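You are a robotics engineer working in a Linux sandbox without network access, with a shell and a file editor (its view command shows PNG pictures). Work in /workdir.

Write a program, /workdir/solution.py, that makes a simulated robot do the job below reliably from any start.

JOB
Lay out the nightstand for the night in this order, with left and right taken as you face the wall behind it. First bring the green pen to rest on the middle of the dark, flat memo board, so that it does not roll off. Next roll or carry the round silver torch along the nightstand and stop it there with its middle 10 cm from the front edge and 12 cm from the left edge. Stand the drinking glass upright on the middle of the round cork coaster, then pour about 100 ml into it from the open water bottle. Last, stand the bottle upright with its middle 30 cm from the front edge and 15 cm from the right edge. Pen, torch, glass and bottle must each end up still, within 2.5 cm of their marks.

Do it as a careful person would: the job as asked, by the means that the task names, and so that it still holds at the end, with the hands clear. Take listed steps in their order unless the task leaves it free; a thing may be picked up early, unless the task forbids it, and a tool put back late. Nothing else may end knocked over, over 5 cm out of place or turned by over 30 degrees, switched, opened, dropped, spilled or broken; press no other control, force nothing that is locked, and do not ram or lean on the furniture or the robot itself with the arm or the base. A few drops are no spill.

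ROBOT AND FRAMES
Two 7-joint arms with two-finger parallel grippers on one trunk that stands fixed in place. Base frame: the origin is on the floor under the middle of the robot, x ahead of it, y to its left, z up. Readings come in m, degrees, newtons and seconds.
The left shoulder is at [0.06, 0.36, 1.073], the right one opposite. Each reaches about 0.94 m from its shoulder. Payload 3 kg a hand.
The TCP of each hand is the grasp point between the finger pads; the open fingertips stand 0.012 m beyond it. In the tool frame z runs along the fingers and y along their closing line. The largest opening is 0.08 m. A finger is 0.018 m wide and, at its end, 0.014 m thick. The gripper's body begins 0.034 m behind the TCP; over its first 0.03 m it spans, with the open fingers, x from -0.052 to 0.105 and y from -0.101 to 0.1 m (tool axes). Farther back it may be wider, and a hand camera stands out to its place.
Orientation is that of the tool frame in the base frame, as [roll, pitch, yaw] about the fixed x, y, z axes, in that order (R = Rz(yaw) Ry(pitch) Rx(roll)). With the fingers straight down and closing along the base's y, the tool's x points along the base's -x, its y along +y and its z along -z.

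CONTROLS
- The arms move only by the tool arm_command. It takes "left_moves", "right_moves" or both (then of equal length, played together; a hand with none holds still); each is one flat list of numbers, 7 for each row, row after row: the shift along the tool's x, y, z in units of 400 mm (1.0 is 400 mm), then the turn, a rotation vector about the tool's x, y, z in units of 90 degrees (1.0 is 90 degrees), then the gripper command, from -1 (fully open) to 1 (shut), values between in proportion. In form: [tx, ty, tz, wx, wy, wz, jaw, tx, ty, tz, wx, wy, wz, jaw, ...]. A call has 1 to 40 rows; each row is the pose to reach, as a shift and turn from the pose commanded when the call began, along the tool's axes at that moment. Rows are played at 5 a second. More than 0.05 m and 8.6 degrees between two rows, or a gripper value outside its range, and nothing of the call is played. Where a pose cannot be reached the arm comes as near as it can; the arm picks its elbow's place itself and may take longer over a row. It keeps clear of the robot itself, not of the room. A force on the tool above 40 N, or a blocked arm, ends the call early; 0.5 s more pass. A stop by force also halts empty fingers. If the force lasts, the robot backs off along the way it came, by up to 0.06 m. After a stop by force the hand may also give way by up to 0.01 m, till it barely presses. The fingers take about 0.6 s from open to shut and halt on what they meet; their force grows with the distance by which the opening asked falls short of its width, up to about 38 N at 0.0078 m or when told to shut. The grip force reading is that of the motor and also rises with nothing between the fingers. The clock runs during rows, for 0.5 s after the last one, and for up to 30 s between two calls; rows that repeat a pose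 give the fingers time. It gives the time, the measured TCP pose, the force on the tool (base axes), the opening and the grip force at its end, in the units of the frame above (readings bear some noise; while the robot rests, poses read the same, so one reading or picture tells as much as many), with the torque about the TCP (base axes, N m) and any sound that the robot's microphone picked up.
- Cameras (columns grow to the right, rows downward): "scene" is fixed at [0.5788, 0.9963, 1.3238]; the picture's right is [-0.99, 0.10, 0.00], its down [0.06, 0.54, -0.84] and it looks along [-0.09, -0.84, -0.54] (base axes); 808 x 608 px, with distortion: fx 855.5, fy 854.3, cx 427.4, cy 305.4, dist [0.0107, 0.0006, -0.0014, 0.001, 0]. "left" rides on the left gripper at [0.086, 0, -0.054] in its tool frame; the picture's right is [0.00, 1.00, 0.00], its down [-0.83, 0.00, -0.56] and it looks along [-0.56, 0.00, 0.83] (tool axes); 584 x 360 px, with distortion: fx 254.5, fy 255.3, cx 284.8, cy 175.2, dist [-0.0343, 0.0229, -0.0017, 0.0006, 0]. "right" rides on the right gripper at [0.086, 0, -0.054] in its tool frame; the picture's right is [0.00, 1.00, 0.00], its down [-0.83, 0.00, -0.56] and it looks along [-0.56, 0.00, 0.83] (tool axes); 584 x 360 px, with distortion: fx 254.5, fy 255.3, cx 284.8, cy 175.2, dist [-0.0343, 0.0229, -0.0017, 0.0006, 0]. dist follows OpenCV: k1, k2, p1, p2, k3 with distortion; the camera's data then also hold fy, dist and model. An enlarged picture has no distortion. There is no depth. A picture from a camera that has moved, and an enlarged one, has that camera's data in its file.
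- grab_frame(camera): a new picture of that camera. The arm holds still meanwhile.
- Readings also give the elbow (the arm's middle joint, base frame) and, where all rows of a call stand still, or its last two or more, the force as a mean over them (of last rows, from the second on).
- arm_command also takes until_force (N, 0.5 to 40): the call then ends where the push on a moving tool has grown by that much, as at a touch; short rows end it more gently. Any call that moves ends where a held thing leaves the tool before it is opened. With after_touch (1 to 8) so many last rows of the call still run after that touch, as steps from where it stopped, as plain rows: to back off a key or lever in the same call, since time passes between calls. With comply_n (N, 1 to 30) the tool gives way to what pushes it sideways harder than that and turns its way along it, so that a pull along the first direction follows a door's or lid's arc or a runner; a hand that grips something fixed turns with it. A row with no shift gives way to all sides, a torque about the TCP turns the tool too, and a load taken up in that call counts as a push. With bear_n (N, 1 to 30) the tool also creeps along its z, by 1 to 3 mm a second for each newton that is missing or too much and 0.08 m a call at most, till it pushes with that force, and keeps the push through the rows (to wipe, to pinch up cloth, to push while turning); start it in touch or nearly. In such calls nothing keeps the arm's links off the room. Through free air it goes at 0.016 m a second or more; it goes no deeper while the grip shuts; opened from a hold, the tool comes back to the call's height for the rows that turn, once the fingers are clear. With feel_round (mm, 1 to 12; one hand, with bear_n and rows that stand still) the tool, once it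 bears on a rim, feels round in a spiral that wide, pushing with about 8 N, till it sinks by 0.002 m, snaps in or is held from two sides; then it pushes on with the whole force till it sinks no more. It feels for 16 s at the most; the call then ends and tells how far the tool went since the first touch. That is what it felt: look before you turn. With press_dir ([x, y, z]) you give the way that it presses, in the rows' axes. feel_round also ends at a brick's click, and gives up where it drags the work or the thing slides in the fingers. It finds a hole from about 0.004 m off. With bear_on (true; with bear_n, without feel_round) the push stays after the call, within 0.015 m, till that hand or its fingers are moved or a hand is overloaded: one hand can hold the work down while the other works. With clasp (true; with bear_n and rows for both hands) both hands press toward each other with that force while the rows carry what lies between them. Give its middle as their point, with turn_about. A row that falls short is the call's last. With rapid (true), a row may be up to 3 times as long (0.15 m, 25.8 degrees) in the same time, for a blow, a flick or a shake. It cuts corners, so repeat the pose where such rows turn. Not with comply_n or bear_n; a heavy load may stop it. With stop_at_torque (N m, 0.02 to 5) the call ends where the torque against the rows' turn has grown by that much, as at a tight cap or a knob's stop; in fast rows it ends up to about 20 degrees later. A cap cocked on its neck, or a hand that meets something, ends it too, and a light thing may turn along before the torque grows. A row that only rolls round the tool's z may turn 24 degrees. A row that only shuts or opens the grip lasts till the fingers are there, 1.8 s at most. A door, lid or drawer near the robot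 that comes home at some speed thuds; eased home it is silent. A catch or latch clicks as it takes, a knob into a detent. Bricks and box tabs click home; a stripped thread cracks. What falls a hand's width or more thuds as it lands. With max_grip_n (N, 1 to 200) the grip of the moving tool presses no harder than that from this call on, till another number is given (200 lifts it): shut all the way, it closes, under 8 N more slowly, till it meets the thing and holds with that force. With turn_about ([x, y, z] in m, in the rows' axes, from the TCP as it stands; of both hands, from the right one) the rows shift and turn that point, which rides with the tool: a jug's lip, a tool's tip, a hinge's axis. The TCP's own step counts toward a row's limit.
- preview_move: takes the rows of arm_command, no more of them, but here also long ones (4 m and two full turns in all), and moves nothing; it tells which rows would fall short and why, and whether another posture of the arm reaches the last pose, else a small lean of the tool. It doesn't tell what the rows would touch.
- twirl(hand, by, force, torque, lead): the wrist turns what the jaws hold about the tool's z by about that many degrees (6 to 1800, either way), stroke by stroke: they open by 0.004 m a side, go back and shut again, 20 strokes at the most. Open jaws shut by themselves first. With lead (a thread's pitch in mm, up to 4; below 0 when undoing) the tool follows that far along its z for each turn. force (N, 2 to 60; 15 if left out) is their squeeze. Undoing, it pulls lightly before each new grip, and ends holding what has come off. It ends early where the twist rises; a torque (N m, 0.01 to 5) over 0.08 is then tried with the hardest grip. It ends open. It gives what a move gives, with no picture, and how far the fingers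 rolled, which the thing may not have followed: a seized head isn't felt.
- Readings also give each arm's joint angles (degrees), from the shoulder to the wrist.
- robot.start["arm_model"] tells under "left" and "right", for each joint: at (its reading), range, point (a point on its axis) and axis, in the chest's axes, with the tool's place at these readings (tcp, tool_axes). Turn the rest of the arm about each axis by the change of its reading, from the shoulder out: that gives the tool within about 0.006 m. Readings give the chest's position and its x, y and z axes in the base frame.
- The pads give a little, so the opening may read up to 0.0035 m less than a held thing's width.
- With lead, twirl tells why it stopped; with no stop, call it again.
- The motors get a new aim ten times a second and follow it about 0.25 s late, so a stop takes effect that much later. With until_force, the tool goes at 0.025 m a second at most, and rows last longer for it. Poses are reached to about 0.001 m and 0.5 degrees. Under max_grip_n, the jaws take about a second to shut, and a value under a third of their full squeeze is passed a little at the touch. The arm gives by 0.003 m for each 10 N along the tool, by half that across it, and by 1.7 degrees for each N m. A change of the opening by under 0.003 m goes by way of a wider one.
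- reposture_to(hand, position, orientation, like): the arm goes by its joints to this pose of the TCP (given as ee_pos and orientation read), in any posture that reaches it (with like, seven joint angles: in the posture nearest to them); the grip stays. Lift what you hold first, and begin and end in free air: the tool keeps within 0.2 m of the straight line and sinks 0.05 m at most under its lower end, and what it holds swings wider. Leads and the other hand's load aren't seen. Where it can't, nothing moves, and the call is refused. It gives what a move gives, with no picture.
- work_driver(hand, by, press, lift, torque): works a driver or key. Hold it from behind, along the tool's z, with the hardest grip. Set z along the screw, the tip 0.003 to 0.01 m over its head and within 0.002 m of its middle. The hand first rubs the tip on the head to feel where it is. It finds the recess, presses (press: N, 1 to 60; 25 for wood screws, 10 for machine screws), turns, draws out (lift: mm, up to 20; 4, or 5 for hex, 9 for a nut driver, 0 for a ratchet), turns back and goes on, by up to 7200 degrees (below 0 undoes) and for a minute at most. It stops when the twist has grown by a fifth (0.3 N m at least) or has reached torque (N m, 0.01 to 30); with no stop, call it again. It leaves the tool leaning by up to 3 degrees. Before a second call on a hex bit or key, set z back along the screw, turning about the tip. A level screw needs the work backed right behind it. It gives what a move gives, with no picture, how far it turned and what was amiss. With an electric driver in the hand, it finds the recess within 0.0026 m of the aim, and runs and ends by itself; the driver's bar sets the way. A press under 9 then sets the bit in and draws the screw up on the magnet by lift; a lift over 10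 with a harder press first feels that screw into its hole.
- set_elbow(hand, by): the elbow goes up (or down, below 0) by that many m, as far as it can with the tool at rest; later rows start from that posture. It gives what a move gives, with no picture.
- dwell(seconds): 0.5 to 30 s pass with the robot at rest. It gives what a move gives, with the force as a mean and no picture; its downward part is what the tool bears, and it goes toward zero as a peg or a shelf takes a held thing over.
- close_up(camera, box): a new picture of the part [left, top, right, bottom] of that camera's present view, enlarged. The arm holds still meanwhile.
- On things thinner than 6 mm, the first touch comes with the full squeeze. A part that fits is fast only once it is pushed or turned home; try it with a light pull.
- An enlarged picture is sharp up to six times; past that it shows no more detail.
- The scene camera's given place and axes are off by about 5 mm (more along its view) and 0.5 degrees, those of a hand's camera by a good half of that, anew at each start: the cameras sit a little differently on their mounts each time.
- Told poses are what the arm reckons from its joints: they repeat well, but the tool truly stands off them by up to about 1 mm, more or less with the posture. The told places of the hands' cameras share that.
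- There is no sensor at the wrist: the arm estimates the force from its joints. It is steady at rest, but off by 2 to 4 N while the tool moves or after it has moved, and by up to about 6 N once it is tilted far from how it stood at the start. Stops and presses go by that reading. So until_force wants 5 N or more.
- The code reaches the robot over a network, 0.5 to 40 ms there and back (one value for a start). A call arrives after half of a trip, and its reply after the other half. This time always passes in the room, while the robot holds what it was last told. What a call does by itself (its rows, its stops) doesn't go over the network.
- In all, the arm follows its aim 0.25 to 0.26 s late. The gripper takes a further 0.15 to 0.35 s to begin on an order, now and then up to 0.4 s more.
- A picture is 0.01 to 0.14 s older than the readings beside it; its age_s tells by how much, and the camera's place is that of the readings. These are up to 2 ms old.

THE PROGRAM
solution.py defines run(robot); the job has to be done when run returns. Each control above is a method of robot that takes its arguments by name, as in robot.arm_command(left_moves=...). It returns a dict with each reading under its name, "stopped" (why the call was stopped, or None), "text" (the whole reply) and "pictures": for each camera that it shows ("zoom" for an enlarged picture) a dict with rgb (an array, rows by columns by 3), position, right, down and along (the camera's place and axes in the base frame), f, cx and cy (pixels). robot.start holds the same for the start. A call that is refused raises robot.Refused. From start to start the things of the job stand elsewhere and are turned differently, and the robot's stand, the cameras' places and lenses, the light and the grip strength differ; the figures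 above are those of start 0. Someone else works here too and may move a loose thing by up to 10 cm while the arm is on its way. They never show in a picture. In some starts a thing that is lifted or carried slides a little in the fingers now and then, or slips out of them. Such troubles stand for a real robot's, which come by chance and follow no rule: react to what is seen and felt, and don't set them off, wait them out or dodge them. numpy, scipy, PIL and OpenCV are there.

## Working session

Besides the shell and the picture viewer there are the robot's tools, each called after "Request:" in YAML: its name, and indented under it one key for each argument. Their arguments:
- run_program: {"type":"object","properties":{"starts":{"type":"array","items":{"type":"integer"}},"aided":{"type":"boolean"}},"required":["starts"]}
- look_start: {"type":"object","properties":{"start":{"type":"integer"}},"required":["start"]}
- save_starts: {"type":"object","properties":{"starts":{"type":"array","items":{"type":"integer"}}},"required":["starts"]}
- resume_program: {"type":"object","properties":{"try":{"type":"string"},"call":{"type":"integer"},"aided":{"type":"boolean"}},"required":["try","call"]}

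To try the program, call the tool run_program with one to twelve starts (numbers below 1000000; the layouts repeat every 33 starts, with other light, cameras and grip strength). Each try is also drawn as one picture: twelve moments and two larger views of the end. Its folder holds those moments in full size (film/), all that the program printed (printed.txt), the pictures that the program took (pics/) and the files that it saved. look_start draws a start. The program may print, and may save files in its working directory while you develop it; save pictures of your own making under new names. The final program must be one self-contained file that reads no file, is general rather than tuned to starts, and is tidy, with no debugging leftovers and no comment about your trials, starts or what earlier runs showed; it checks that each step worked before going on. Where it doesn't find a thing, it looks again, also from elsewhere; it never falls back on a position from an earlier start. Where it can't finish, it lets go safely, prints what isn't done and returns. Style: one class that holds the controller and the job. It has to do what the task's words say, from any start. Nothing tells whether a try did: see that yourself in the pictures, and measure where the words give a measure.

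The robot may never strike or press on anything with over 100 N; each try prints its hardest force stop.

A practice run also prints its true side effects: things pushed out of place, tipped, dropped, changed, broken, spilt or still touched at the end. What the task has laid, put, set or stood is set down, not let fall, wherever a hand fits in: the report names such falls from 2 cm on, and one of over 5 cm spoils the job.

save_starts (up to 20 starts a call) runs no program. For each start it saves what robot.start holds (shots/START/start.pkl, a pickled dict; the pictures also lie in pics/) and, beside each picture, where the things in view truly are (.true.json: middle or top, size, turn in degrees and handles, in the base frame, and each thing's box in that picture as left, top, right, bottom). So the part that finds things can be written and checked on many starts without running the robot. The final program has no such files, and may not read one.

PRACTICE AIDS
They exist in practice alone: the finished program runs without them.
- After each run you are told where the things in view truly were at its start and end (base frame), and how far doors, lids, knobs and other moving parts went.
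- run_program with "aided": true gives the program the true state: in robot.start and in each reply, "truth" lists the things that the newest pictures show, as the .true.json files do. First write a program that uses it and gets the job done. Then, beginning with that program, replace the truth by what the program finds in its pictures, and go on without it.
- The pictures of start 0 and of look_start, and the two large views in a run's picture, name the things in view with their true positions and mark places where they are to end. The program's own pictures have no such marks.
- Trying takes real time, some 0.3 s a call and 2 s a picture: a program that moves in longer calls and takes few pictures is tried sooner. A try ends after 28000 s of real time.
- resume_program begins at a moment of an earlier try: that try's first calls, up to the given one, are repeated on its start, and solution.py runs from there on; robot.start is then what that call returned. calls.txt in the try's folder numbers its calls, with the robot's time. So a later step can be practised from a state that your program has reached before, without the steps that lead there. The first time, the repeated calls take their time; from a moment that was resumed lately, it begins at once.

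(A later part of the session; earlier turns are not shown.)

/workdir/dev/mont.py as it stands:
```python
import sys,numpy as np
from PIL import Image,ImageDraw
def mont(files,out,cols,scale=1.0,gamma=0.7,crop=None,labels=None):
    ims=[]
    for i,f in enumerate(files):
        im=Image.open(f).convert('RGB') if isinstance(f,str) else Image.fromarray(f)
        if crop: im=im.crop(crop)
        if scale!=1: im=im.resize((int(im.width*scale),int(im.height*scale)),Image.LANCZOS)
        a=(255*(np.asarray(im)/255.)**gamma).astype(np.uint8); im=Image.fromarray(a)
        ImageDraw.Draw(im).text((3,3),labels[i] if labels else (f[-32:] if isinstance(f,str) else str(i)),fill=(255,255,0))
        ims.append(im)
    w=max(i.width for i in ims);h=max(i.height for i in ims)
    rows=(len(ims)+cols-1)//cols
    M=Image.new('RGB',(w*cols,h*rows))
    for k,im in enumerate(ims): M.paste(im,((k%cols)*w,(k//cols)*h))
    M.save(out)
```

View /workdir/dev/m1.png

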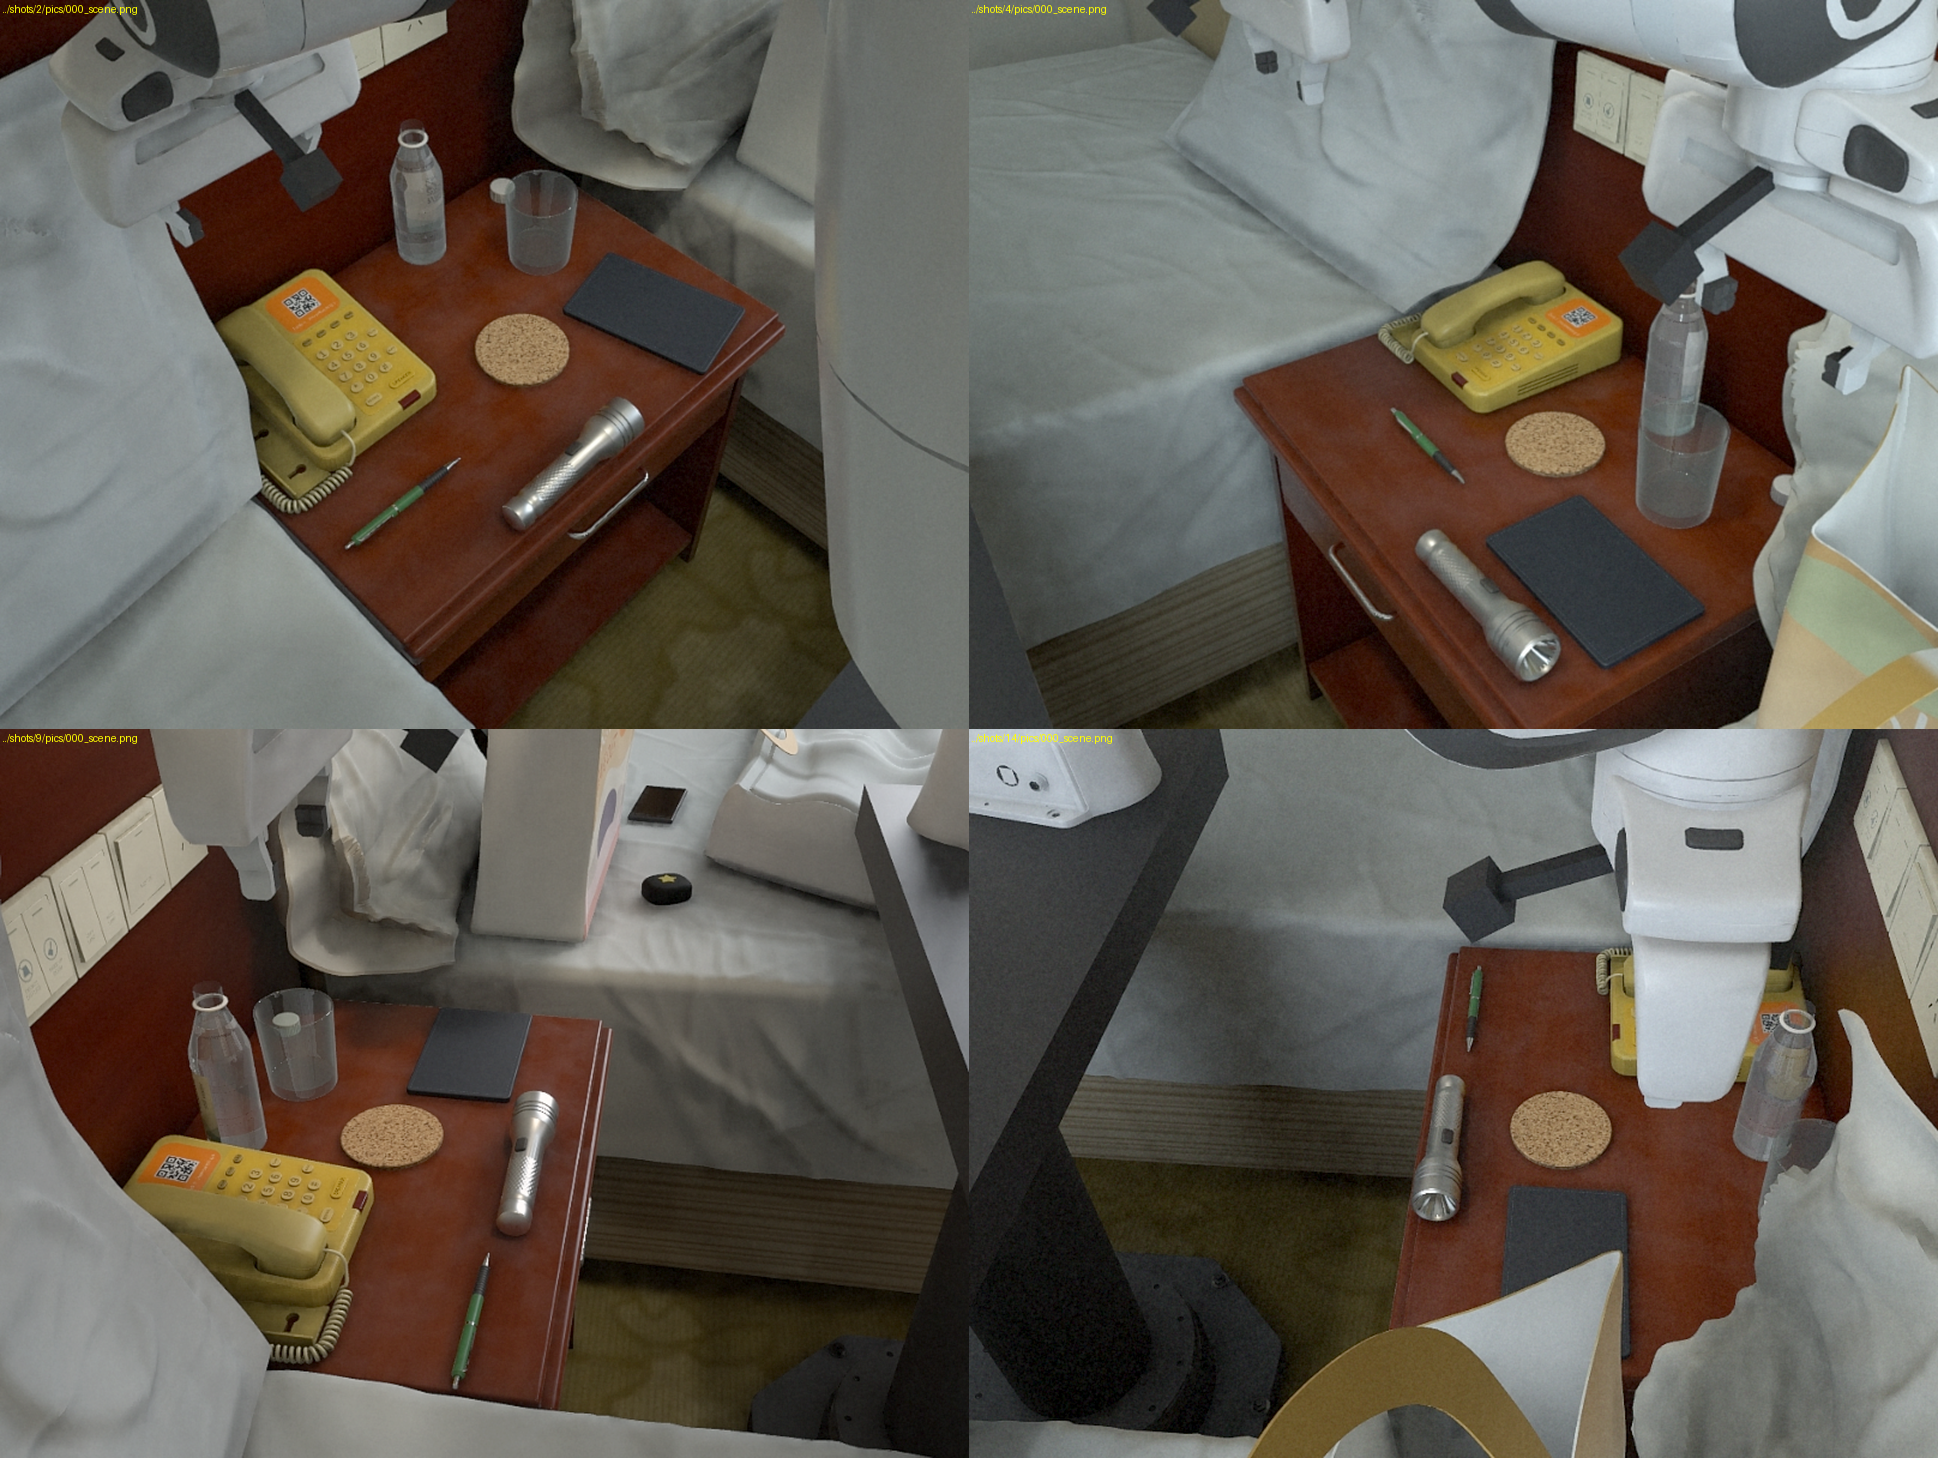

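View /workdir/runs/003_start2/pics/000_scene.png

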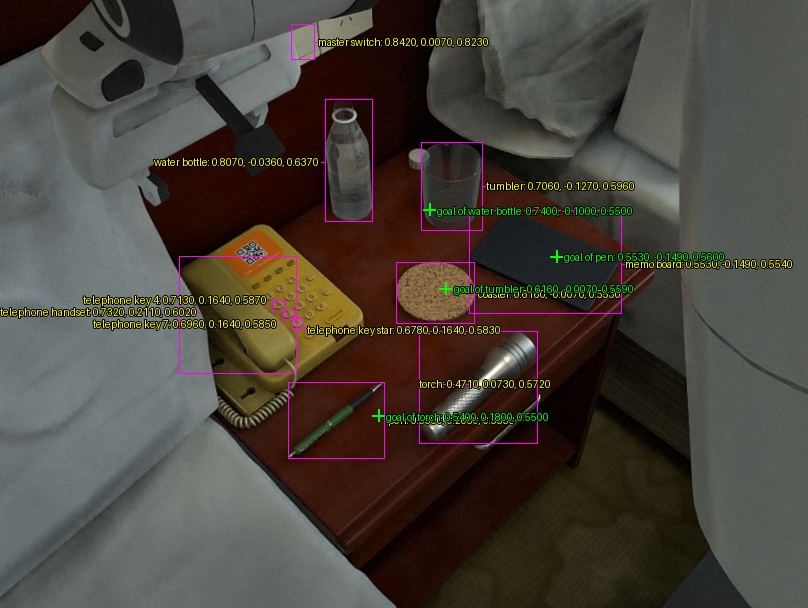

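```bash
cd /workdir; cat > dev/base.py <<'E'
import numpy as np, time, pickle, os
from scipy.spatial.transform import Rotation as Rot
def rpy(o): return Rot.from_euler('xyz',o,degrees=True).as_matrix()
def tool(az,pitch,roll=0.):
    """fingers point toward azimuth az, 'pitch' deg from straight down; roll 0: camera on the near/lower side"""
    return (Rot.from_euler('z',az,degrees=True)*Rot.from_euler('y',-pitch,degrees=True)*Rot.from_matrix(np.diag([-1.,1,-1]))*Rot.from_euler('z',roll,degrees=True)).as_matrix()
class Base:
    def __init__(s,robot):
        s.r=robot; s.last=robot.start
        s.cmd={h:(np.array(s.last[h+'_ee_pos']),rpy(s.last[h+'_orientation'])) for h in('left','right')}
        s.jaw={'left':-1.,'right':-1.}; s.n=0
    def meas(s,h): return np.array(s.last[h+'_ee_pos']),rpy(s.last[h+'_orientation'])
    def path(s,h,poses,step=0.045,turn=8.,hold=0,**kw):
        pts=[];p0,R0=s.cmd[h]
        for p,R in poses:
            p=np.array(p,float);rv=Rot.from_matrix(R0.T@R).as_rotvec()
            n=max(1,int(np.ceil(max(np.linalg.norm(p-p0)/step,np.degrees(np.linalg.norm(rv))/turn))))
            for k in range(1,n+1): pts.append((p0+(p-p0)*k/n,R0@Rot.from_rotvec(rv*k/n).as_matrix()))
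            p0,R0=p,R
        pts+=[pts[-1]]*hold
        while pts:
            ch,pts=pts[:20],pts[20:]
            p0,R0=s.cmd[h];rows=[]
            for p,R in ch: rows+=list(R0.T@(p-p0)/0.4)+list(Rot.from_matrix(R0.T@R).as_rotvec()/(np.pi/2))+[s.jaw[h]]
            t=time.time()
            s.last=s.r.arm_command(**{h+'_moves':[float(x) for x in rows]},**kw)
            s.cmd[h]=ch[-1]
            p,R=s.meas(h)
            print(h,'t',s.last['time_s'],'rt %.1f'%(time.time()-t),'err',np.round((p-ch[-1][0])*1000,1),np.round(np.degrees(Rot.from_matrix(R@ch[-1][1].T).as_rotvec()),1),'F',s.last[h+'_contact_force'],'w',s.last[h+'_gripper_width'],s.last[h+'_grasp_force'],'q',s.last[h+'_joint angles'],s.last['stopped'],list(s.last.get('pictures',{})))
            if s.last['stopped']:
                print(s.last['text']); s.cmd[h]=s.meas(h); return False
        return True
    def go(s,h,p,R,**kw): return s.path(h,[(p,R)],**kw)
    def grip(s,h,w,n=6,**kw):
        s.jaw[h]=float(np.clip(1-w/0.04,-1,1)); return s.path(h,[s.cmd[h]],hold=n,**kw)
    def save(s,name,pic):
        pickle.dump(pic,open(f'{name}.pkl','wb'))
    def pic(s,cam,name=None):
        t=time.time();r=s.r.grab_frame(camera=cam);p=r['pictures'][cam]; print('pic',cam,'rt %.1f'%(time.time()-t),r.get('time_s'))
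        if name: s.save(name,p)
        return p
    def zoom(s,cam,box,name=None):
        t=time.time();r=s.r.close_up(camera=cam,box=[int(b) for b in box]);p=r['pictures']['zoom']; print('zoom',box,p['rgb'].shape,p['f'],p['cx'],p['cy'],'rt %.1f'%(time.time()-t))
        if name: s.save(name,p)
        return p
def project(pic,P):
    P=np.atleast_2d(P)-pic['position']
    z=P@pic['along'];x=P@pic['right']/z;y=P@pic['down']/z
    d=pic.get('dist')
    if d is not None:
        k1,k2,p1,p2,k3=d;r2=x*x+y*y;g=1+k1*r2+k2*r2*r2+k3*r2**3
        x,y=x*g+2*p1*x*y+p2*(r2+2*x*x),y*g+p1*(r2+2*y*y)+2*p2*x*y
    return np.stack([pic['f']*x+pic['cx'],pic.get('fy',pic['f'])*y+pic['cy']],-1)
def ray(pic,uv):
    import cv2
    uv=np.atleast_2d(np.array(uv,float))
    K=np.array([[pic['f'],0,pic['cx']],[0,pic.get('fy',pic['f']),pic['cy']],[0,0,1]])
    d=pic.get('dist'); d=np.zeros(5) if d is None else np.array(d,float)
    n=cv2.undistortPoints(uv.reshape(-1,1,2),K,d).reshape(-1,2)
    return n[:,:1]*pic['right']+n[:,1:]*pic['down']+pic['along']
def onplane(pic,uv,z):
    d=ray(pic,uv);return pic['position']+d*((z-pic['position'][2])/d[:,2])[:,None]
def boxaround(pic,P,half):
    u=project(pic,P)[0];h,w=pic['rgb'].shape[:2]
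    return [max(0,u[0]-half[0]),max(0,u[1]-half[1]),min(w,u[0]+half[0]),min(h,u[1]+half[1])]
E
cat > solution.py <<'E'
import sys,os
sys.path.insert(0,'/workdir/dev')
from base import *
def run(robot):
    print(os.getcwd(), [m for m in dir(robot) if not m.startswith('_')])
    b=Base(robot)
    T={t['name']:t for t in robot.start['truth']} if isinstance(robot.start['truth'],list) else robot.start['truth']
    print(T.keys())
    B=np.array(T['water bottle']['centre']);G=np.array(T['tumbler']['centre'])
    b.go('left',[0.45,0.42,1.0],tool(0,0))
    b.go('right',[0.55,-0.0,0.92],tool(0,0,-90))
    print(b.last['text']); print(b.last.keys())
    b.pic('right','a0'); b.pic('scene','s0')
    b.go('right',[0.55,-0.0,0.92],tool(0,0,-180))
    b.pic('right','a1')
    b.go('right',[0.60,-0.0,0.92],tool(0,25,-180))
    b.pic('right','a2')
    b.go('right',[0.50,-0.05,0.80],tool(0,60,-180))
    p=b.pic('right','a3'); b.pic('scene','s1')
    b.go('right',[0.55,-0.07,0.66],tool(0,75,-180))
    p=b.pic('right','a4'); ps=b.pic('scene','s2')
    b.zoom('scene',boxaround(ps,B,(70,80)),'zs')
    b.go('right',[0.55,-0.07,0.80],tool(0,60,-180))
    b.go('right',[0.55,-0.07,0.85],tool(0,0,-180))
    b.go('right',[0.55,-0.07,0.85],tool(0,0,0))
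    p=b.pic('right','a5')
    b.go('right',[0.55,-0.07,0.72],tool(0,40,0))
    p=b.pic('right','a6');b.pic('scene','s3')
    b.zoom('right',boxaround(p,B,(60,90)),'zb')
    b.zoom('right',boxaround(p,G,(60,60)),'zg')
    r=robot.dwell(seconds=2);print(r['text'])
    r=robot.preview_move(right_moves=[0,0,2.,0,0,0,-1]);print(r)
    b.go('right',[0.55,-0.07,0.85],tool(0,0,0))
E
```

```text
(no output)
```

Request:
run_program:
  starts: [2]
  aided: true

```text
start 2: the program ran to its end; ended at 27 s after 28 calls; force stops 0; side effects: none; picture: runs/004_start2/film.png
truly, at the start (base frame, m): pen middle [0.558, 0.208, 0.555], turned -90.0 degrees; memo board middle [0.553, -0.149, 0.554], turned -77.0 degrees; torch middle [0.471, 0.073, 0.572], turned -90.0 degrees; nightstand top top [0.64, 0.026, 0.55], turned -90.0 degrees; tumbler middle [0.706, -0.127, 0.596], turned 93.0 degrees; coaster middle [0.616, -0.007, 0.553], turned 88.0 degrees; water bottle middle [0.807, -0.036, 0.637], turned 13.0 degrees; do-not-disturb switch middle [0.842, 0.196, 0.823], turned to -3.5 degrees (shut -4.0, open 4.0); make-up-room switch middle [0.842, 0.162, 0.823], turned to -3.5 degrees (shut -4.0, open 4.0); left lamp switch middle [0.842, 0.11, 0.823], turned to -3.5 degrees (shut -4.0, open 4.0); right lamp switch middle [0.842, 0.076, 0.823], turned to -3.5 degrees (shut -4.0, open 4.0); telephone handset middle [0.732, 0.211, 0.602], turned -90.0 degrees; master switch middle [0.842, 0.007, 0.823], turned to 3.5 degrees (shut -4.0, open 4.0); telephone key star middle [0.678, 0.164, 0.583], slid to -0.0 (shut 0.0, open 0.002); telephone key 7 middle [0.696, 0.164, 0.585], slid to -0.0 (shut 0.0, open 0.002); telephone key 4 middle [0.713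, 0.164, 0.587], slid to -0.0 (shut 0.0, open 0.002)
truly, at the end (base frame, m): pen middle [0.558, 0.208, 0.555], turned -90.0 degrees; memo board middle [0.553, -0.149, 0.554], turned -77.0 degrees; torch middle [0.471, 0.073, 0.572], turned -90.0 degrees; nightstand top top [0.64, 0.026, 0.55], turned -90.0 degrees; tumbler middle [0.706, -0.127, 0.596], turned 93.0 degrees; coaster middle [0.616, -0.007, 0.553], turned 88.0 degrees; water bottle middle [0.807, -0.036, 0.637], turned 13.0 degrees; master switch middle [0.842, 0.007, 0.823], turned to 3.5 degrees (shut -4.0, open 4.0); right lamp switch middle [0.842, 0.076, 0.823], turned to -3.5 degrees (shut -4.0, open 4.0); left lamp switch middle [0.842, 0.11, 0.823], turned to -3.5 degrees (shut -4.0, open 4.0); telephone speaker key middle [0.656, 0.124, 0.581], slid to -0.0 (shut 0.0, open 0.002); telephone mute key middle [0.69, 0.108, 0.585], slid to -0.0 (shut 0.0, open 0.002); telephone key hash middle [0.678, 0.127, 0.583], slid to -0.0 (shut 0.0, open 0.002); telephone flash key middle [0.72, 0.108, 0.588], slid to -0.0 (shut 0.0, open 0.002); telephone key 9 middle [0.696, 0.127, 0.585], slid to -0.0 (shut 0.0, open 0.002); telephone key 0 middle [0.678, 0.145, 0.583], slid to -0.0 (shut 0.0, open 0.002)
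truly, parts that move: do-not-disturb switch turns from -4 (shut) to 4 (open) degrees: -3.5 at the start, -3.5 to -3.5 on the way, -3.5 at the end; make-up-room switch turns from -4 (shut) to 4 (open) degrees: -3.5 at the start, -3.5 to -3.5 on the way, -3.5 at the end; left lamp switch turns from -4 (shut) to 4 (open) degrees: -3.5 at the start, -3.5 to -3.5 on the way, -3.5 at the end; right lamp switch turns from -4 (shut) to 4 (open) degrees: -3.5 at the start, -3.5 to -3.5 on the way, -3.5 at the end; master switch turns from -4 (shut) to 4 (open) degrees: 3.5 at the start, 3.5 to 3.5 on the way, 3.5 at the end; telephone key star slides from 0 (shut) to 2 (open) mm: -0 at the start, -0 to -0 on the way, -0 at the end; telephone key 7 slides from 0 (shut) to 2 (open) mm: -0 at the start, -0 to -0 on the way, -0 at the end; telephone key 4 slides from 0 (shut) to 2 (open) mm: -0 at the start, -0 to -0 on the way, -0 at the end
tre': [0.471, 0.073, 0.572], 'size': [0.167, 0.044, 0.044], 'yaw': -90.0, 'tilt': 0, 'foot_top_z': [0.55, 0.594], 'handles': [[0.47, 0.096, 0.568]]}, {'name': 'nightstand top', 'top': [0.64, 0.026, 0.55], 'size': [0.53, 0.36], 'yaw': -90.0}, {'name': 'tumbler', 'centre': [0.706, -0.127, 0.596], 'size': [0.08, 0.078, 0.092], 'yaw': 93.0, 'tilt': 0, 'foot_top_z': [0.55, 0.642]}, {'name': 'coaster', 'centre': [0.616, -0.007, 0.553], 'size': [0.1, 0.1, 0.006], 'yaw': 88.0, 'tilt': 0, 'foot_top_z': [0.55, 0.556]}, {'name': 'water bottle', 'centre': [0.807, -0.036, 0.637], 'size': [0.056, 0.056, 0.175], 'yaw': 13.0, 'tilt': 0, 'foot_top_z': [0.55, 0.725]}, {'name': 'telephone speaker key', 'centre': [0.656, 0.124, 0.581], 'handles': [[0.656, 0.124, 0.583]], 'moves': 'slides', 'axis': [0.11, 0.0, -0.99], 'now': -0.0, 'shut_open': [0.0, 0.002]}, {'name':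 'telephone mute key', 'centre': [0.69, 0.108, 0.585], 'handles': [[0.69, 0.108, 0.586]], 'moves': 'slides', 'axis': [0.11, 0.0, -0.99], 'now': -0.0, 'shut_open': [0.0, 0.002]}, {'name': 'telephone key hash', 'centre': [0.678, 0.127, 0.583], 'handles': [[0.678, 0.127, 0.585]], 'moves': 'slides', 'axis': [0.11, 0.0, -0.99], 'now': -0.0, 'shut_open': [0.0, 0.002]}, {'name': 'telephone flash key', 'centre': [0.72, 0.108, 0.588], 'handles': [[0.72, 0.108, 0.59]], 'moves': 'slides', 'axis': [0.11, 0.0, -0.99], 'now': -0.0, 'shut_open': [0.0, 0.002]}, {'name': 'telephone key 9', 'centre': [0.696, 0.127, 0.585], 'handles': [[0.695, 0.127, 0.587]], 'moves': 'slides', 'axis': [0.11, 0.0, -0.99], 'now': -0.0, 'shut_open': [0.0, 0.002]}, {'name': 'telephone key 0', 'centre': [0.678, 0.145, 0.583], 'handles': [[0.678, 0.145, 0.585]], 'moves': 'slides', 'axis': [0.11, 0.0, -0.99], 'now': -0.0, 'shut_open': [0.0, 0.002]}, {'name': 'telephone key 6', 'centre': [0.713, 0.127, 0.587], 'handles': [[0.713, 0.127, 0.589]], 'moves': 'slides', 'axis': [0.11, 0.0, -0.99], 'now': -0.0, 'shut_open': [0.0, 0.002]}, {'name': 'telephone redial key', 'centre': [0.656, 0.161, 0.581], 'handles': [[0.656, 0.161, 0.583]], 'moves': 'slides', 'axis': [0.11, 0.0, -0.99], 'now': -0.0, 'shut_open': [0.0, 0.002]}, {'name': 'telephone key 8', 'centre': [0.696, 0.145, 0.585], 'handles': [[0.695, 0.145, 0.587]], 'moves': 'slides', 'axis': [0.11, 0.0, -0.99], 'now': -0.0, 'shut_open': [0.0, 0.002]}], 'pictures': {}}
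right t 27.4 rt 1.5 err [-0.8 -0.1 -0.1] [-0.1 -0.4 -0. ] F [-1.5, 0.0, 0.5] w 0.0801 0.0 q [24.8, 23.1, 5.7, 123.6, -4.6, 33.2, 33.9] None []
```

```bash
cd /workdir/runs/004_start2; ls . pics film; cut -c1-420 printed.txt; head -5 calls.txt | cut -c1-200; cd ../../dev; python3 -c "
from mont import mont
import pickle
L=lambda n:pickle.load(open(f'../runs/004_start2/{n}.pkl','rb'))['rgb']
mont([L(n) for n in ['a0','a1','a2','a3','a4','a5','a6']],'m1.png',3,1,0.8)
mont([L(n) for n in ['zb','zg','zs','s1','s2','s3']],'m2.png',3,0.8,0.8)
"
```

```text
.:
a0.pkl
a1.pkl
a2.pkl
a3.pkl
a4.pkl
a5.pkl
a6.pkl
calls.txt
film
film.png
pics
printed.txt
s0.pkl
s1.pkl
s2.pkl
s3.pkl
solution.py
zb.pkl
zg.pkl
zs.pkl

film:
00_0s.png
01_5s.png
02_5s.png
03_11s.png
04_11s.png
05_11s.png
06_12s.png
07_12s.png
08_20s.png
09_23s.png
10_23s.png
11_27s.png

pics:
000_left.json
000_left.png
000_right.json
000_right.png
000_scene.json
000_scene.png
003_right.json
003_right.png
004_scene.json
004_scene.png
006_right.json
006_right.png
008_right.json
008_right.png
011_right.json
011_right.png
012_scene.json
012_scene.png
014_right.json
014_right.png
015_scene.json
015_scene.png
016_zoom.json
016_zoom.png
022_right.json
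022_right.png
024_right.json
024_right.png
025_scene.json
025_scene.png
026_zoom.json
026_zoom.png
027_zoom.json
027_zoom.png
/workdir/runs/004_start2 ['Refused', 'start']
dict_keys(['pen', 'memo board', 'torch', 'nightstand top', 'tumbler', 'coaster', 'water bottle', 'do-not-disturb switch', 'make-up-room switch', 'left lamp switch', 'right lamp switch', 'telephone handset', 'master switch', 'telephone key star', 'telephone key 7', 'telephone key 4'])
left t 2.0 rt 2.2 err [-0.4 -0.6 -0.6] [-0.2 -0.2 -0.1] F [0.0, -0.4, 0.1] w 0.0801 0.0 q [-3.0, -21.4, -5.8, 152.5, -2.5, 48.6, -6.9] None []
right t 4.9 rt 2.4 err [ 0.3  0.5 -0.3] [ 0.  -0.2  0.1] F [1.7, 0.0, 1.5] w 0.0801 0.0 q [15.0, 22.5, 22.4, 113.8, -12.0, 45.7, -45.8] None []
time_s: 4.9
left_ee_pos: [0.4496, 0.4195, 0.9998]
left_orientation: [-180.0, 0.0, 179.9]
left_contact_force: [0.1, -0.3, -0.4]
left_torque: [0.17, 0.11, -0.06]
left_gripper_width: 0.0801
left_grasp_force: 0.0
left_joint angles: [-3.1, -21.3, -5.7, 152.4, -2.7, 48.8, -6.8]
left_elbow: [0.021, 0.3662, 1.3971]
right_ee_pos: [0.5503, 0.0005, 0.9197]
right_orientation: [-179.8, 0.0, -89.9]
right_contact_force: [1.7, 0.0, 1.5]
right_torque: [0.01, 0.27, 0.01]
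right_gripper_width: 0.0801
right_grasp_force: 0.0
right_joint angles: [15.0, 22.5, 22.4, 113.8, -12.0, 45.7, -45.8]
right_elbow: [0.236, -0.28, 1.336]
right joints allow a turn about the tool's z of: [180.0, -190.0]
chest position: [0.0002, 0.0, 1.0732]
chest axes: [[1.0, 0.0, -0.0001], [0.0, 1.0, 0.0], [0.0001, 0.0, 1.0]]
dict_keys(['stopped', 'text', 'time_s', 'left_ee_pos', 'left_orientation', 'left_contact_force', 'left_torque', 'left_gripper_width', 'left_grasp_force', 'left_joint angles', 'left_elbow', 'right_ee_pos', 'right_orientation', 'right_contact_force', 'right_torque', 'right_gripper_width', 'right_grasp_force', 'right_joint angles', 'right_elbow', "right joints allow a turn about the tool's z of", 'chest position', 'ches
pic right rt 1.3 None
pic scene rt 1.3 None
right t 7.9 rt 2.4 err [ 0.1 -0.3 -0.4] [ 0.1 -0.1  0.3] F [0.3, 0.5, 0.7] w 0.0801 0.0 q [1.1, 25.8, 37.3, 113.4, -20.9, 47.3, -130.3] None []
pic right rt 1.0 None
right t 9.2 rt 1.2 err [-0.2  0.  -0.1] [-0.2  0.1 -0.1] F [1.4, -0.2, -1.7] w 0.0801 0.1 q [12.5, 24.2, 22.4, 116.3, -50.9, 28.6, -105.6] None []
pic right rt 1.0 None
right t 10.8 rt 1.3 err [ 0.1 -0.2  0.8] [0.2 0.1 0.1] F [2.2, -1.6, -1.3] w 0.0801 0.1 q [33.8, 27.3, 8.9, 135.2, -128.1, 50.5, -18.9] None []
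pic right rt 1.4 None
pic scene rt 1.3 None
right t 12.1 rt 1.2 err [0.1 0.9 0.3] [-0.  -0.2 -0.1] F [1.7, 0.3, -1.3] w 0.0801 0.1 q [37.6, 57.3, 4.1, 118.5, -138.8, 74.2, -5.5] None []
pic right rt 1.0 None
pic scene rt 1.4 None
zoom [np.float64(288.0362044391127), np.float64(80.59743763899101), np.float64(428.0362044391127), np.float64(240.597437638991)] (609, 808, 3) 3260.0 668.4 858.5 rt 1.5
right t 13.5 rt 1.2 err [ 0.2  0.3 -0.4] [-0.  -0.   0.3] F [1.7, -0.7, -1.7] w 0.0801 0.1 q [31.6, 29.7, 5.0, 130.0, -133.1, 46.2, -19.1] None []
right t 15.7 rt 1.8 err [ 0.1 -0.3  0.5] [ 0.2 -0.1  0.2] F [-0.5, 0.5, 0.8] w 0.0801 0.1 q [-2.6, 27.5, 32.7, 122.5, -24.7, 36.3, -132.8] None []
right t 20.2 rt 3.6 err [-0.3  0.6  0.3] [ 0.3 -0.1 -0.3] F [-0.5, 0.6, 1.1] w 0.0801 0.1 q [25.1, 23.2, 5.4, 123.4, -3.5, 33.4, 9.9] None []
right t 21.3 rt 1.8 err [ 0.4 -0.4  0.6] [ 0.2  0.1 -0.3] F [0.6, -0.3, -0.6] w 0.0801 0.1 q [29.2, 23.1, 1.3, 123.2, -0.7, 33.6, 31.3] None []
pic right rt 0.8 None
right t 23.1 rt 1.7 err [-0.2  0.1  0.1] [0.1 0.1 0.2] F [0.6, -1.3, 0.1] w 0.0801 0.2 q [79.9, 61.6, -42.5, 130.6, -3.6, -25.4, 66.7] None []
pic right rt 1.0 None
pic scene rt 1.4 None
zoom [np.float64(248.21476842996742), np.float64(107.37072831593855), np.float64(368.2147684299674), np.float64(287.37072831593855)] (359, 584, 3) 505.7 245.5 135.5 rt 0.7
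zoom [np.float64(172.26019958251263), np.float64(82.60136424609263), np.float64(292.26019958251266), np.float64(202.60136424609263)] (359, 584, 3) 758.6 450.8 278.7 rt 0.7
time_s: 25.7
left_ee_pos: [0.4496, 0.4204, 1.0002]
left_orientation: [-180.0, 0.0, 179.9]
left_contact_force: [0.0, -0.2, -0.2]
left_mean force: [0.08, -0.12, -0.31]
left_torque: [0.12, -0.04, -0.16]
left_gripper_width: 0.0801
left_grasp_force: 0.0
left_joint angles: [-3.1, -21.3, -5.8, 152.3, -2.7, 48.9, -6.8]
left_elbow: [0.021, 0.3662, 1.3971]
right_ee_pos: [0.5499, -0.0702, 0.7199]
right_orientation: [179.9, 40.1, -179.9]
right_contact_force: [0.6, -1.4, -0.2]
right_mean force: [0.65, -1.43, -0.11]
right_torque: [0.06, 0.09, 0.0]
right_gripper_width: 0.0801
right_grasp_force: 0.0
right_joint angles: [80.1, 61.8, -42.5, 130.6, -3.3, -25.4, 66.7]
right_elbow: [0.1679, -0.067, 1.1691]
chest position: [0.0001, 0.0, 1.0732]
chest axes: [[1.0, 0.0, 0.0], [0.0, 1.0, 0.0], [0.0, 0.0, 1.0]]
{'stopped': None, 'text': 'right hand would fall short: row 1 (row 1: joint 2 at its end (1 is at the shoulder); short by 0.525 m and 0.0 degrees; no clear posture reaches the last pose from here)', 'right hand would fall short': 'row 1 (row 1: joint 2 at its end (1 is at the shoulder); short by 0.525 m and 0.0 degrees; no clear posture reaches the last pose from here)', 'truth': [{'name': 'pen', 'centre': [0.558, 0.
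right t 27.4 rt 1.5 err [-0.8 -0.1 -0.1] [-0.1 -0.4 -0. ] F [-1.5, 0.0, 0.5] w 0.0801 0.0 q [24.8, 23.1, 5.7, 123.6, -4.6, 33.2, 33.9] None []
1 2.0 s arm_command
2 4.9 s arm_command
3 4.9 s grab_frame
4 4.9 s grab_frame
5 7.9 s arm_command
```

View /workdir/dev/m1.png

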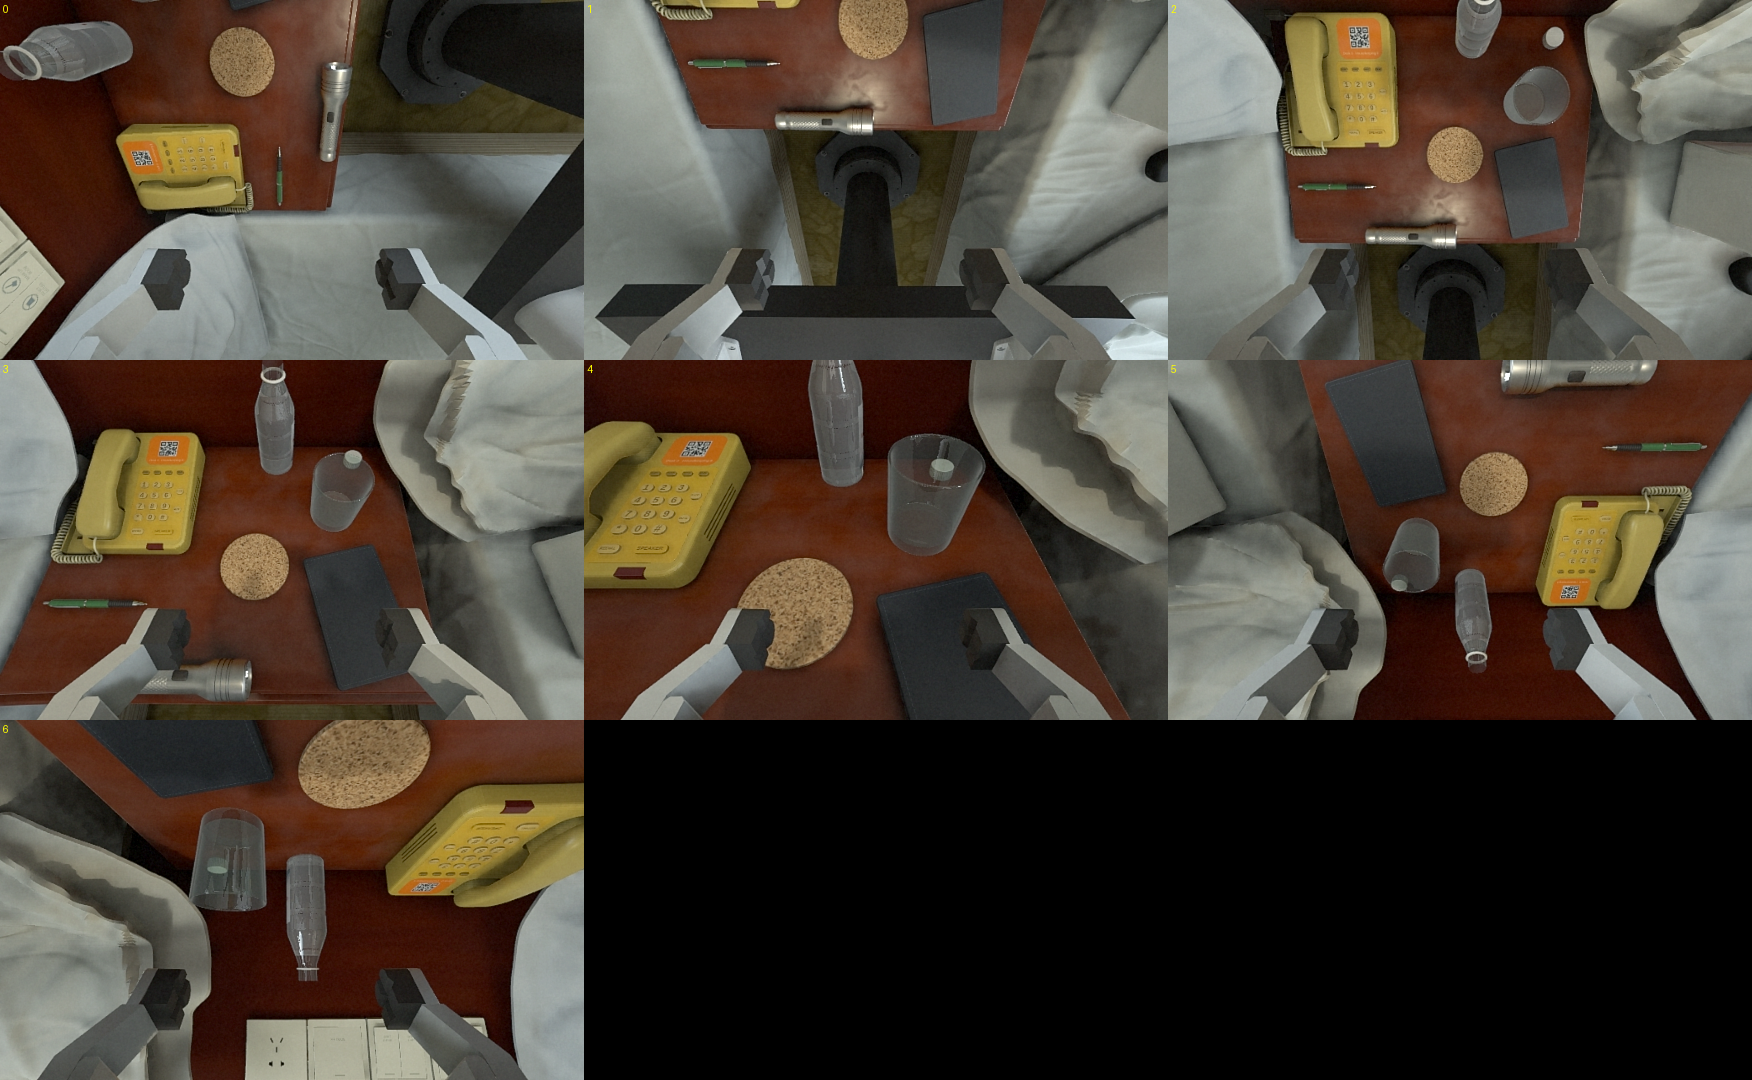

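View /workdir/dev/m2.png

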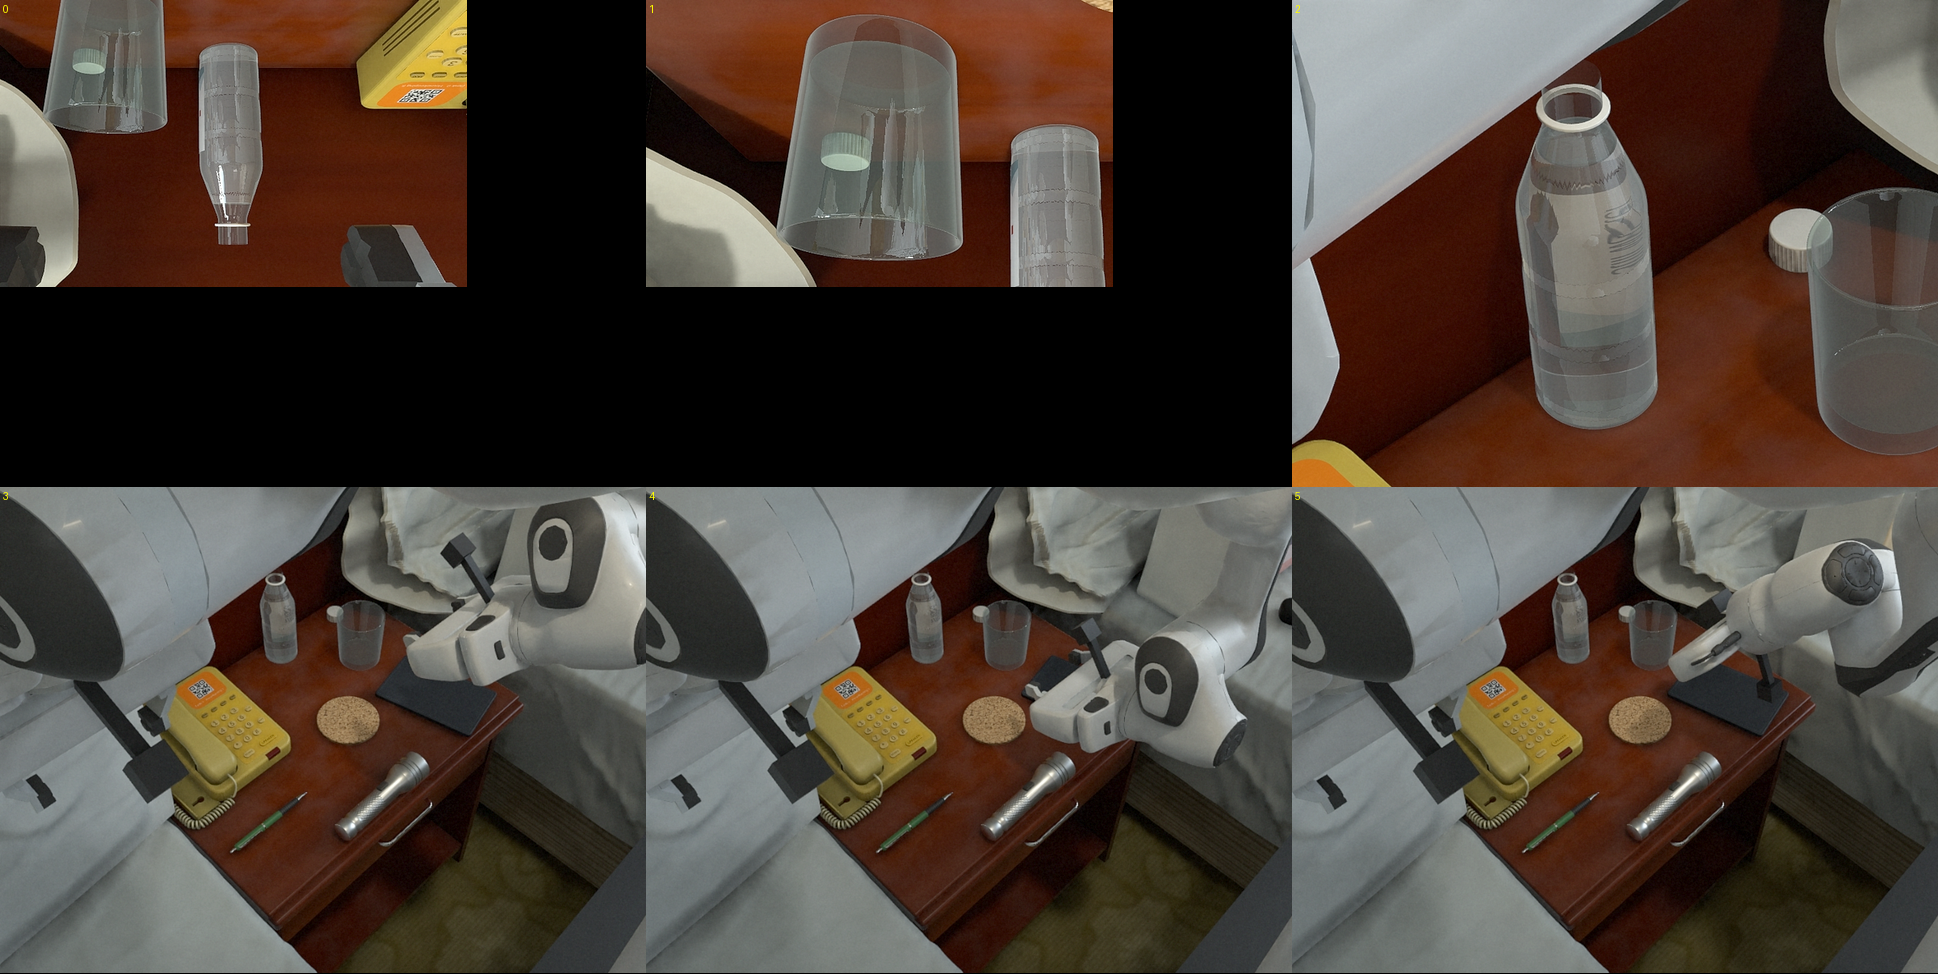

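```bash
cd /workdir/dev; cat > kin.py <<'E'
import numpy as np
from scipy.spatial.transform import Rotation as Rot
class Chain:
    def __init__(s,m,chest):
        s.at=np.radians(m['at']); s.lim=np.radians(m['range'])
        s.pt=np.array(m['point'])+chest; s.ax=np.array(m['axis']); s.ax/=np.linalg.norm(s.ax,axis=1)[:,None]
        s.tcp=np.array(m['tcp'])+chest; s.R0=Rot.from_matrix(np.array(m['tool_axes']).T).as_matrix()
        s.K=np.array([np.cross(np.eye(3),a) for a in s.ax]); s.K2=s.K@s.K
    def fk(s,q):
        q=np.atleast_2d(q); n=len(q); d=q-s.at
        R=np.tile(np.eye(3),(n,1,1)); t=np.zeros((n,3)); P=np.empty((n,7,3)); A=np.empty((n,7,3))
        for j in range(7):
            P[:,j]=R@s.pt[j]+t; A[:,j]=R@s.ax[j]
            R=R@(np.eye(3)+np.sin(d[:,j])[:,None,None]*s.K[j]+(1-np.cos(d[:,j]))[:,None,None]*s.K2[j])
            t=P[:,j]-R@s.pt[j]
        return R@s.tcp+t,R@s.R0,P,A
    def step(s,q,p,R,w=None,rest=None,k=0,it=4,rw=1.):
        for i in range(it):
            p0,R0,P,A=s.fk(q)
            J=np.concatenate([np.cross(A,p0[:,None]-P),A*rw],2).transpose(0,2,1)
            e=np.concatenate([p-p0,rw*Rot.from_matrix(R@R0.transpose(0,2,1)).as_rotvec()],1)
            W=np.ones(7) if w is None else w
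            JW=J*W
            Ji=JW.transpose(0,2,1)@np.linalg.inv(JW@J.transpose(0,2,1)+1e-4*np.eye(6))
            dq=(Ji@e[...,None])[...,0]
            if rest is not None and i==0:
                z=k*(rest-q); dq+=z-(Ji@(J@z[...,None]))[...,0]
            q=np.clip(q+dq,s.lim[:,0],s.lim[:,1])
        return q
E
cat > t1.py <<'E'
import pickle,numpy as np
from kin import *; from base import *
np.set_printoptions(precision=1,suppress=True,linewidth=150)
st=pickle.load(open('../shots/2/start.pkl','rb'))
c=Chain(st['arm_model']['right'],np.array(st['chest position']))
seq=[([0.55,-0.0,0.92],tool(0,0,-90),[15.0, 22.5, 22.4, 113.8, -12.0, 45.7, -45.8]),([0.55,0,0.92],tool(0,0,-180),[1.1, 25.8, 37.3, 113.4, -20.9, 47.3, -130.3]),
([0.6,0,0.92],tool(0,25,-180),[12.5, 24.2, 22.4, 116.3, -50.9, 28.6, -105.6]),([0.5,-0.05,0.8],tool(0,60,-180),[33.8, 27.3, 8.9, 135.2, -128.1, 50.5, -18.9]),
([0.55,-0.07,0.66],tool(0,75,-180),[37.6, 57.3, 4.1, 118.5, -138.8, 74.2, -5.5]),([0.55,-0.07,0.80],tool(0,60,-180),[31.6, 29.7, 5.0, 130.0, -133.1, 46.2, -19.1]),
([0.55,-0.07,0.85],tool(0,0,-180),[-2.6, 27.5, 32.7, 122.5, -24.7, 36.3, -132.8]),([0.55,-0.07,0.85],tool(0,0,-1e-3),[29.2, 23.1, 1.3, 123.2, -0.7, 33.6, 31.3]),
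([0.55,-0.07,0.72],tool(0,40,0),[79.9, 61.6, -42.5, 130.6, -3.6, -25.4, 66.7]),([0.55,-0.07,0.85],tool(0,0,0),[24.8, 23.1, 5.7, 123.6, -4.6, 33.2, 33.9])]
q=np.radians(st['right_joint angles'])[None]
for p,R,qt in seq:
    p0,R0,_,_=c.fk(q);p0=p0[0];R0=R0[0];p=np.array(p)
    rv=Rot.from_matrix(R0.T@R).as_rotvec()
    if np.linalg.norm(rv)>3.1: rv=np.abs(rv)*[0,0,1]
    for k in np.linspace(0,1,40)[1:]: q=c.step(q,p0+(p-p0)*k,R0@Rot.from_rotvec(rv*k).as_matrix())
    print(np.degrees(q[0]),qt,(c.fk(np.radians(qt))[0][0]-p)*1000)
    q=np.radians(qt)[None]
E
python3 t1.py
```

```text
[ 15.   22.4  22.5 113.8 -11.7  45.9 -45.9] [15.0, 22.5, 22.4, 113.8, -12.0, 45.7, -45.8] [ 0.8 -0.1 -0.4]
[   1.3   25.8   37.2  113.3  -20.8   47.6 -130. ] [1.1, 25.8, 37.3, 113.4, -20.9, 47.3, -130.3] [ 0.6 -0.1 -0.1]
[  12.4   24.1   22.4  116.5  -51.2   28.2 -105.5] [12.5, 24.2, 22.4, 116.3, -50.9, 28.6, -105.6] [-0.   0.4 -0.1]
[  32.    27.7   10.9  135.2 -128.    51.6  -19.6] [33.8, 27.3, 8.9, 135.2, -128.1, 50.5, -18.9] [ 0.8 -0.8  1.1]
[  37.4   57.3    4.2  118.6 -139.    74.2   -5.6] [37.6, 57.3, 4.1, 118.5, -138.8, 74.2, -5.5] [0.8 0.8 0.9]
[  31.4   29.7    5.3  130.1 -132.9   46.4  -19.2] [31.6, 29.7, 5.0, 130.0, -133.1, 46.2, -19.1] [0.7 0.4 0.6]
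[  -2.    27.5   32.1  122.3  -24.4   36.4 -132.8] [-2.6, 27.5, 32.7, 122.5, -24.7, 36.3, -132.8] [-0.3 -0.5  0.3]
[ 29.9  23.1   0.7 123.3  -0.3  33.4  30.4] [29.2, 23.1, 1.3, 123.2, -0.7, 33.6, 31.3] [ 1.  -0.4  0.9]
[ 79.5  61.3 -41.6 130.6  -1.4 -25.2  64.5] [79.9, 61.6, -42.5, 130.6, -3.6, -25.4, 66.7] [0.1 0.  0.8]
[ 25.8  23.2   4.7 123.2  -3.3  33.6  32.9] [24.8, 23.1, 5.7, 123.6, -4.6, 33.2, 33.9] [-0.6 -0.6  0.1]
```

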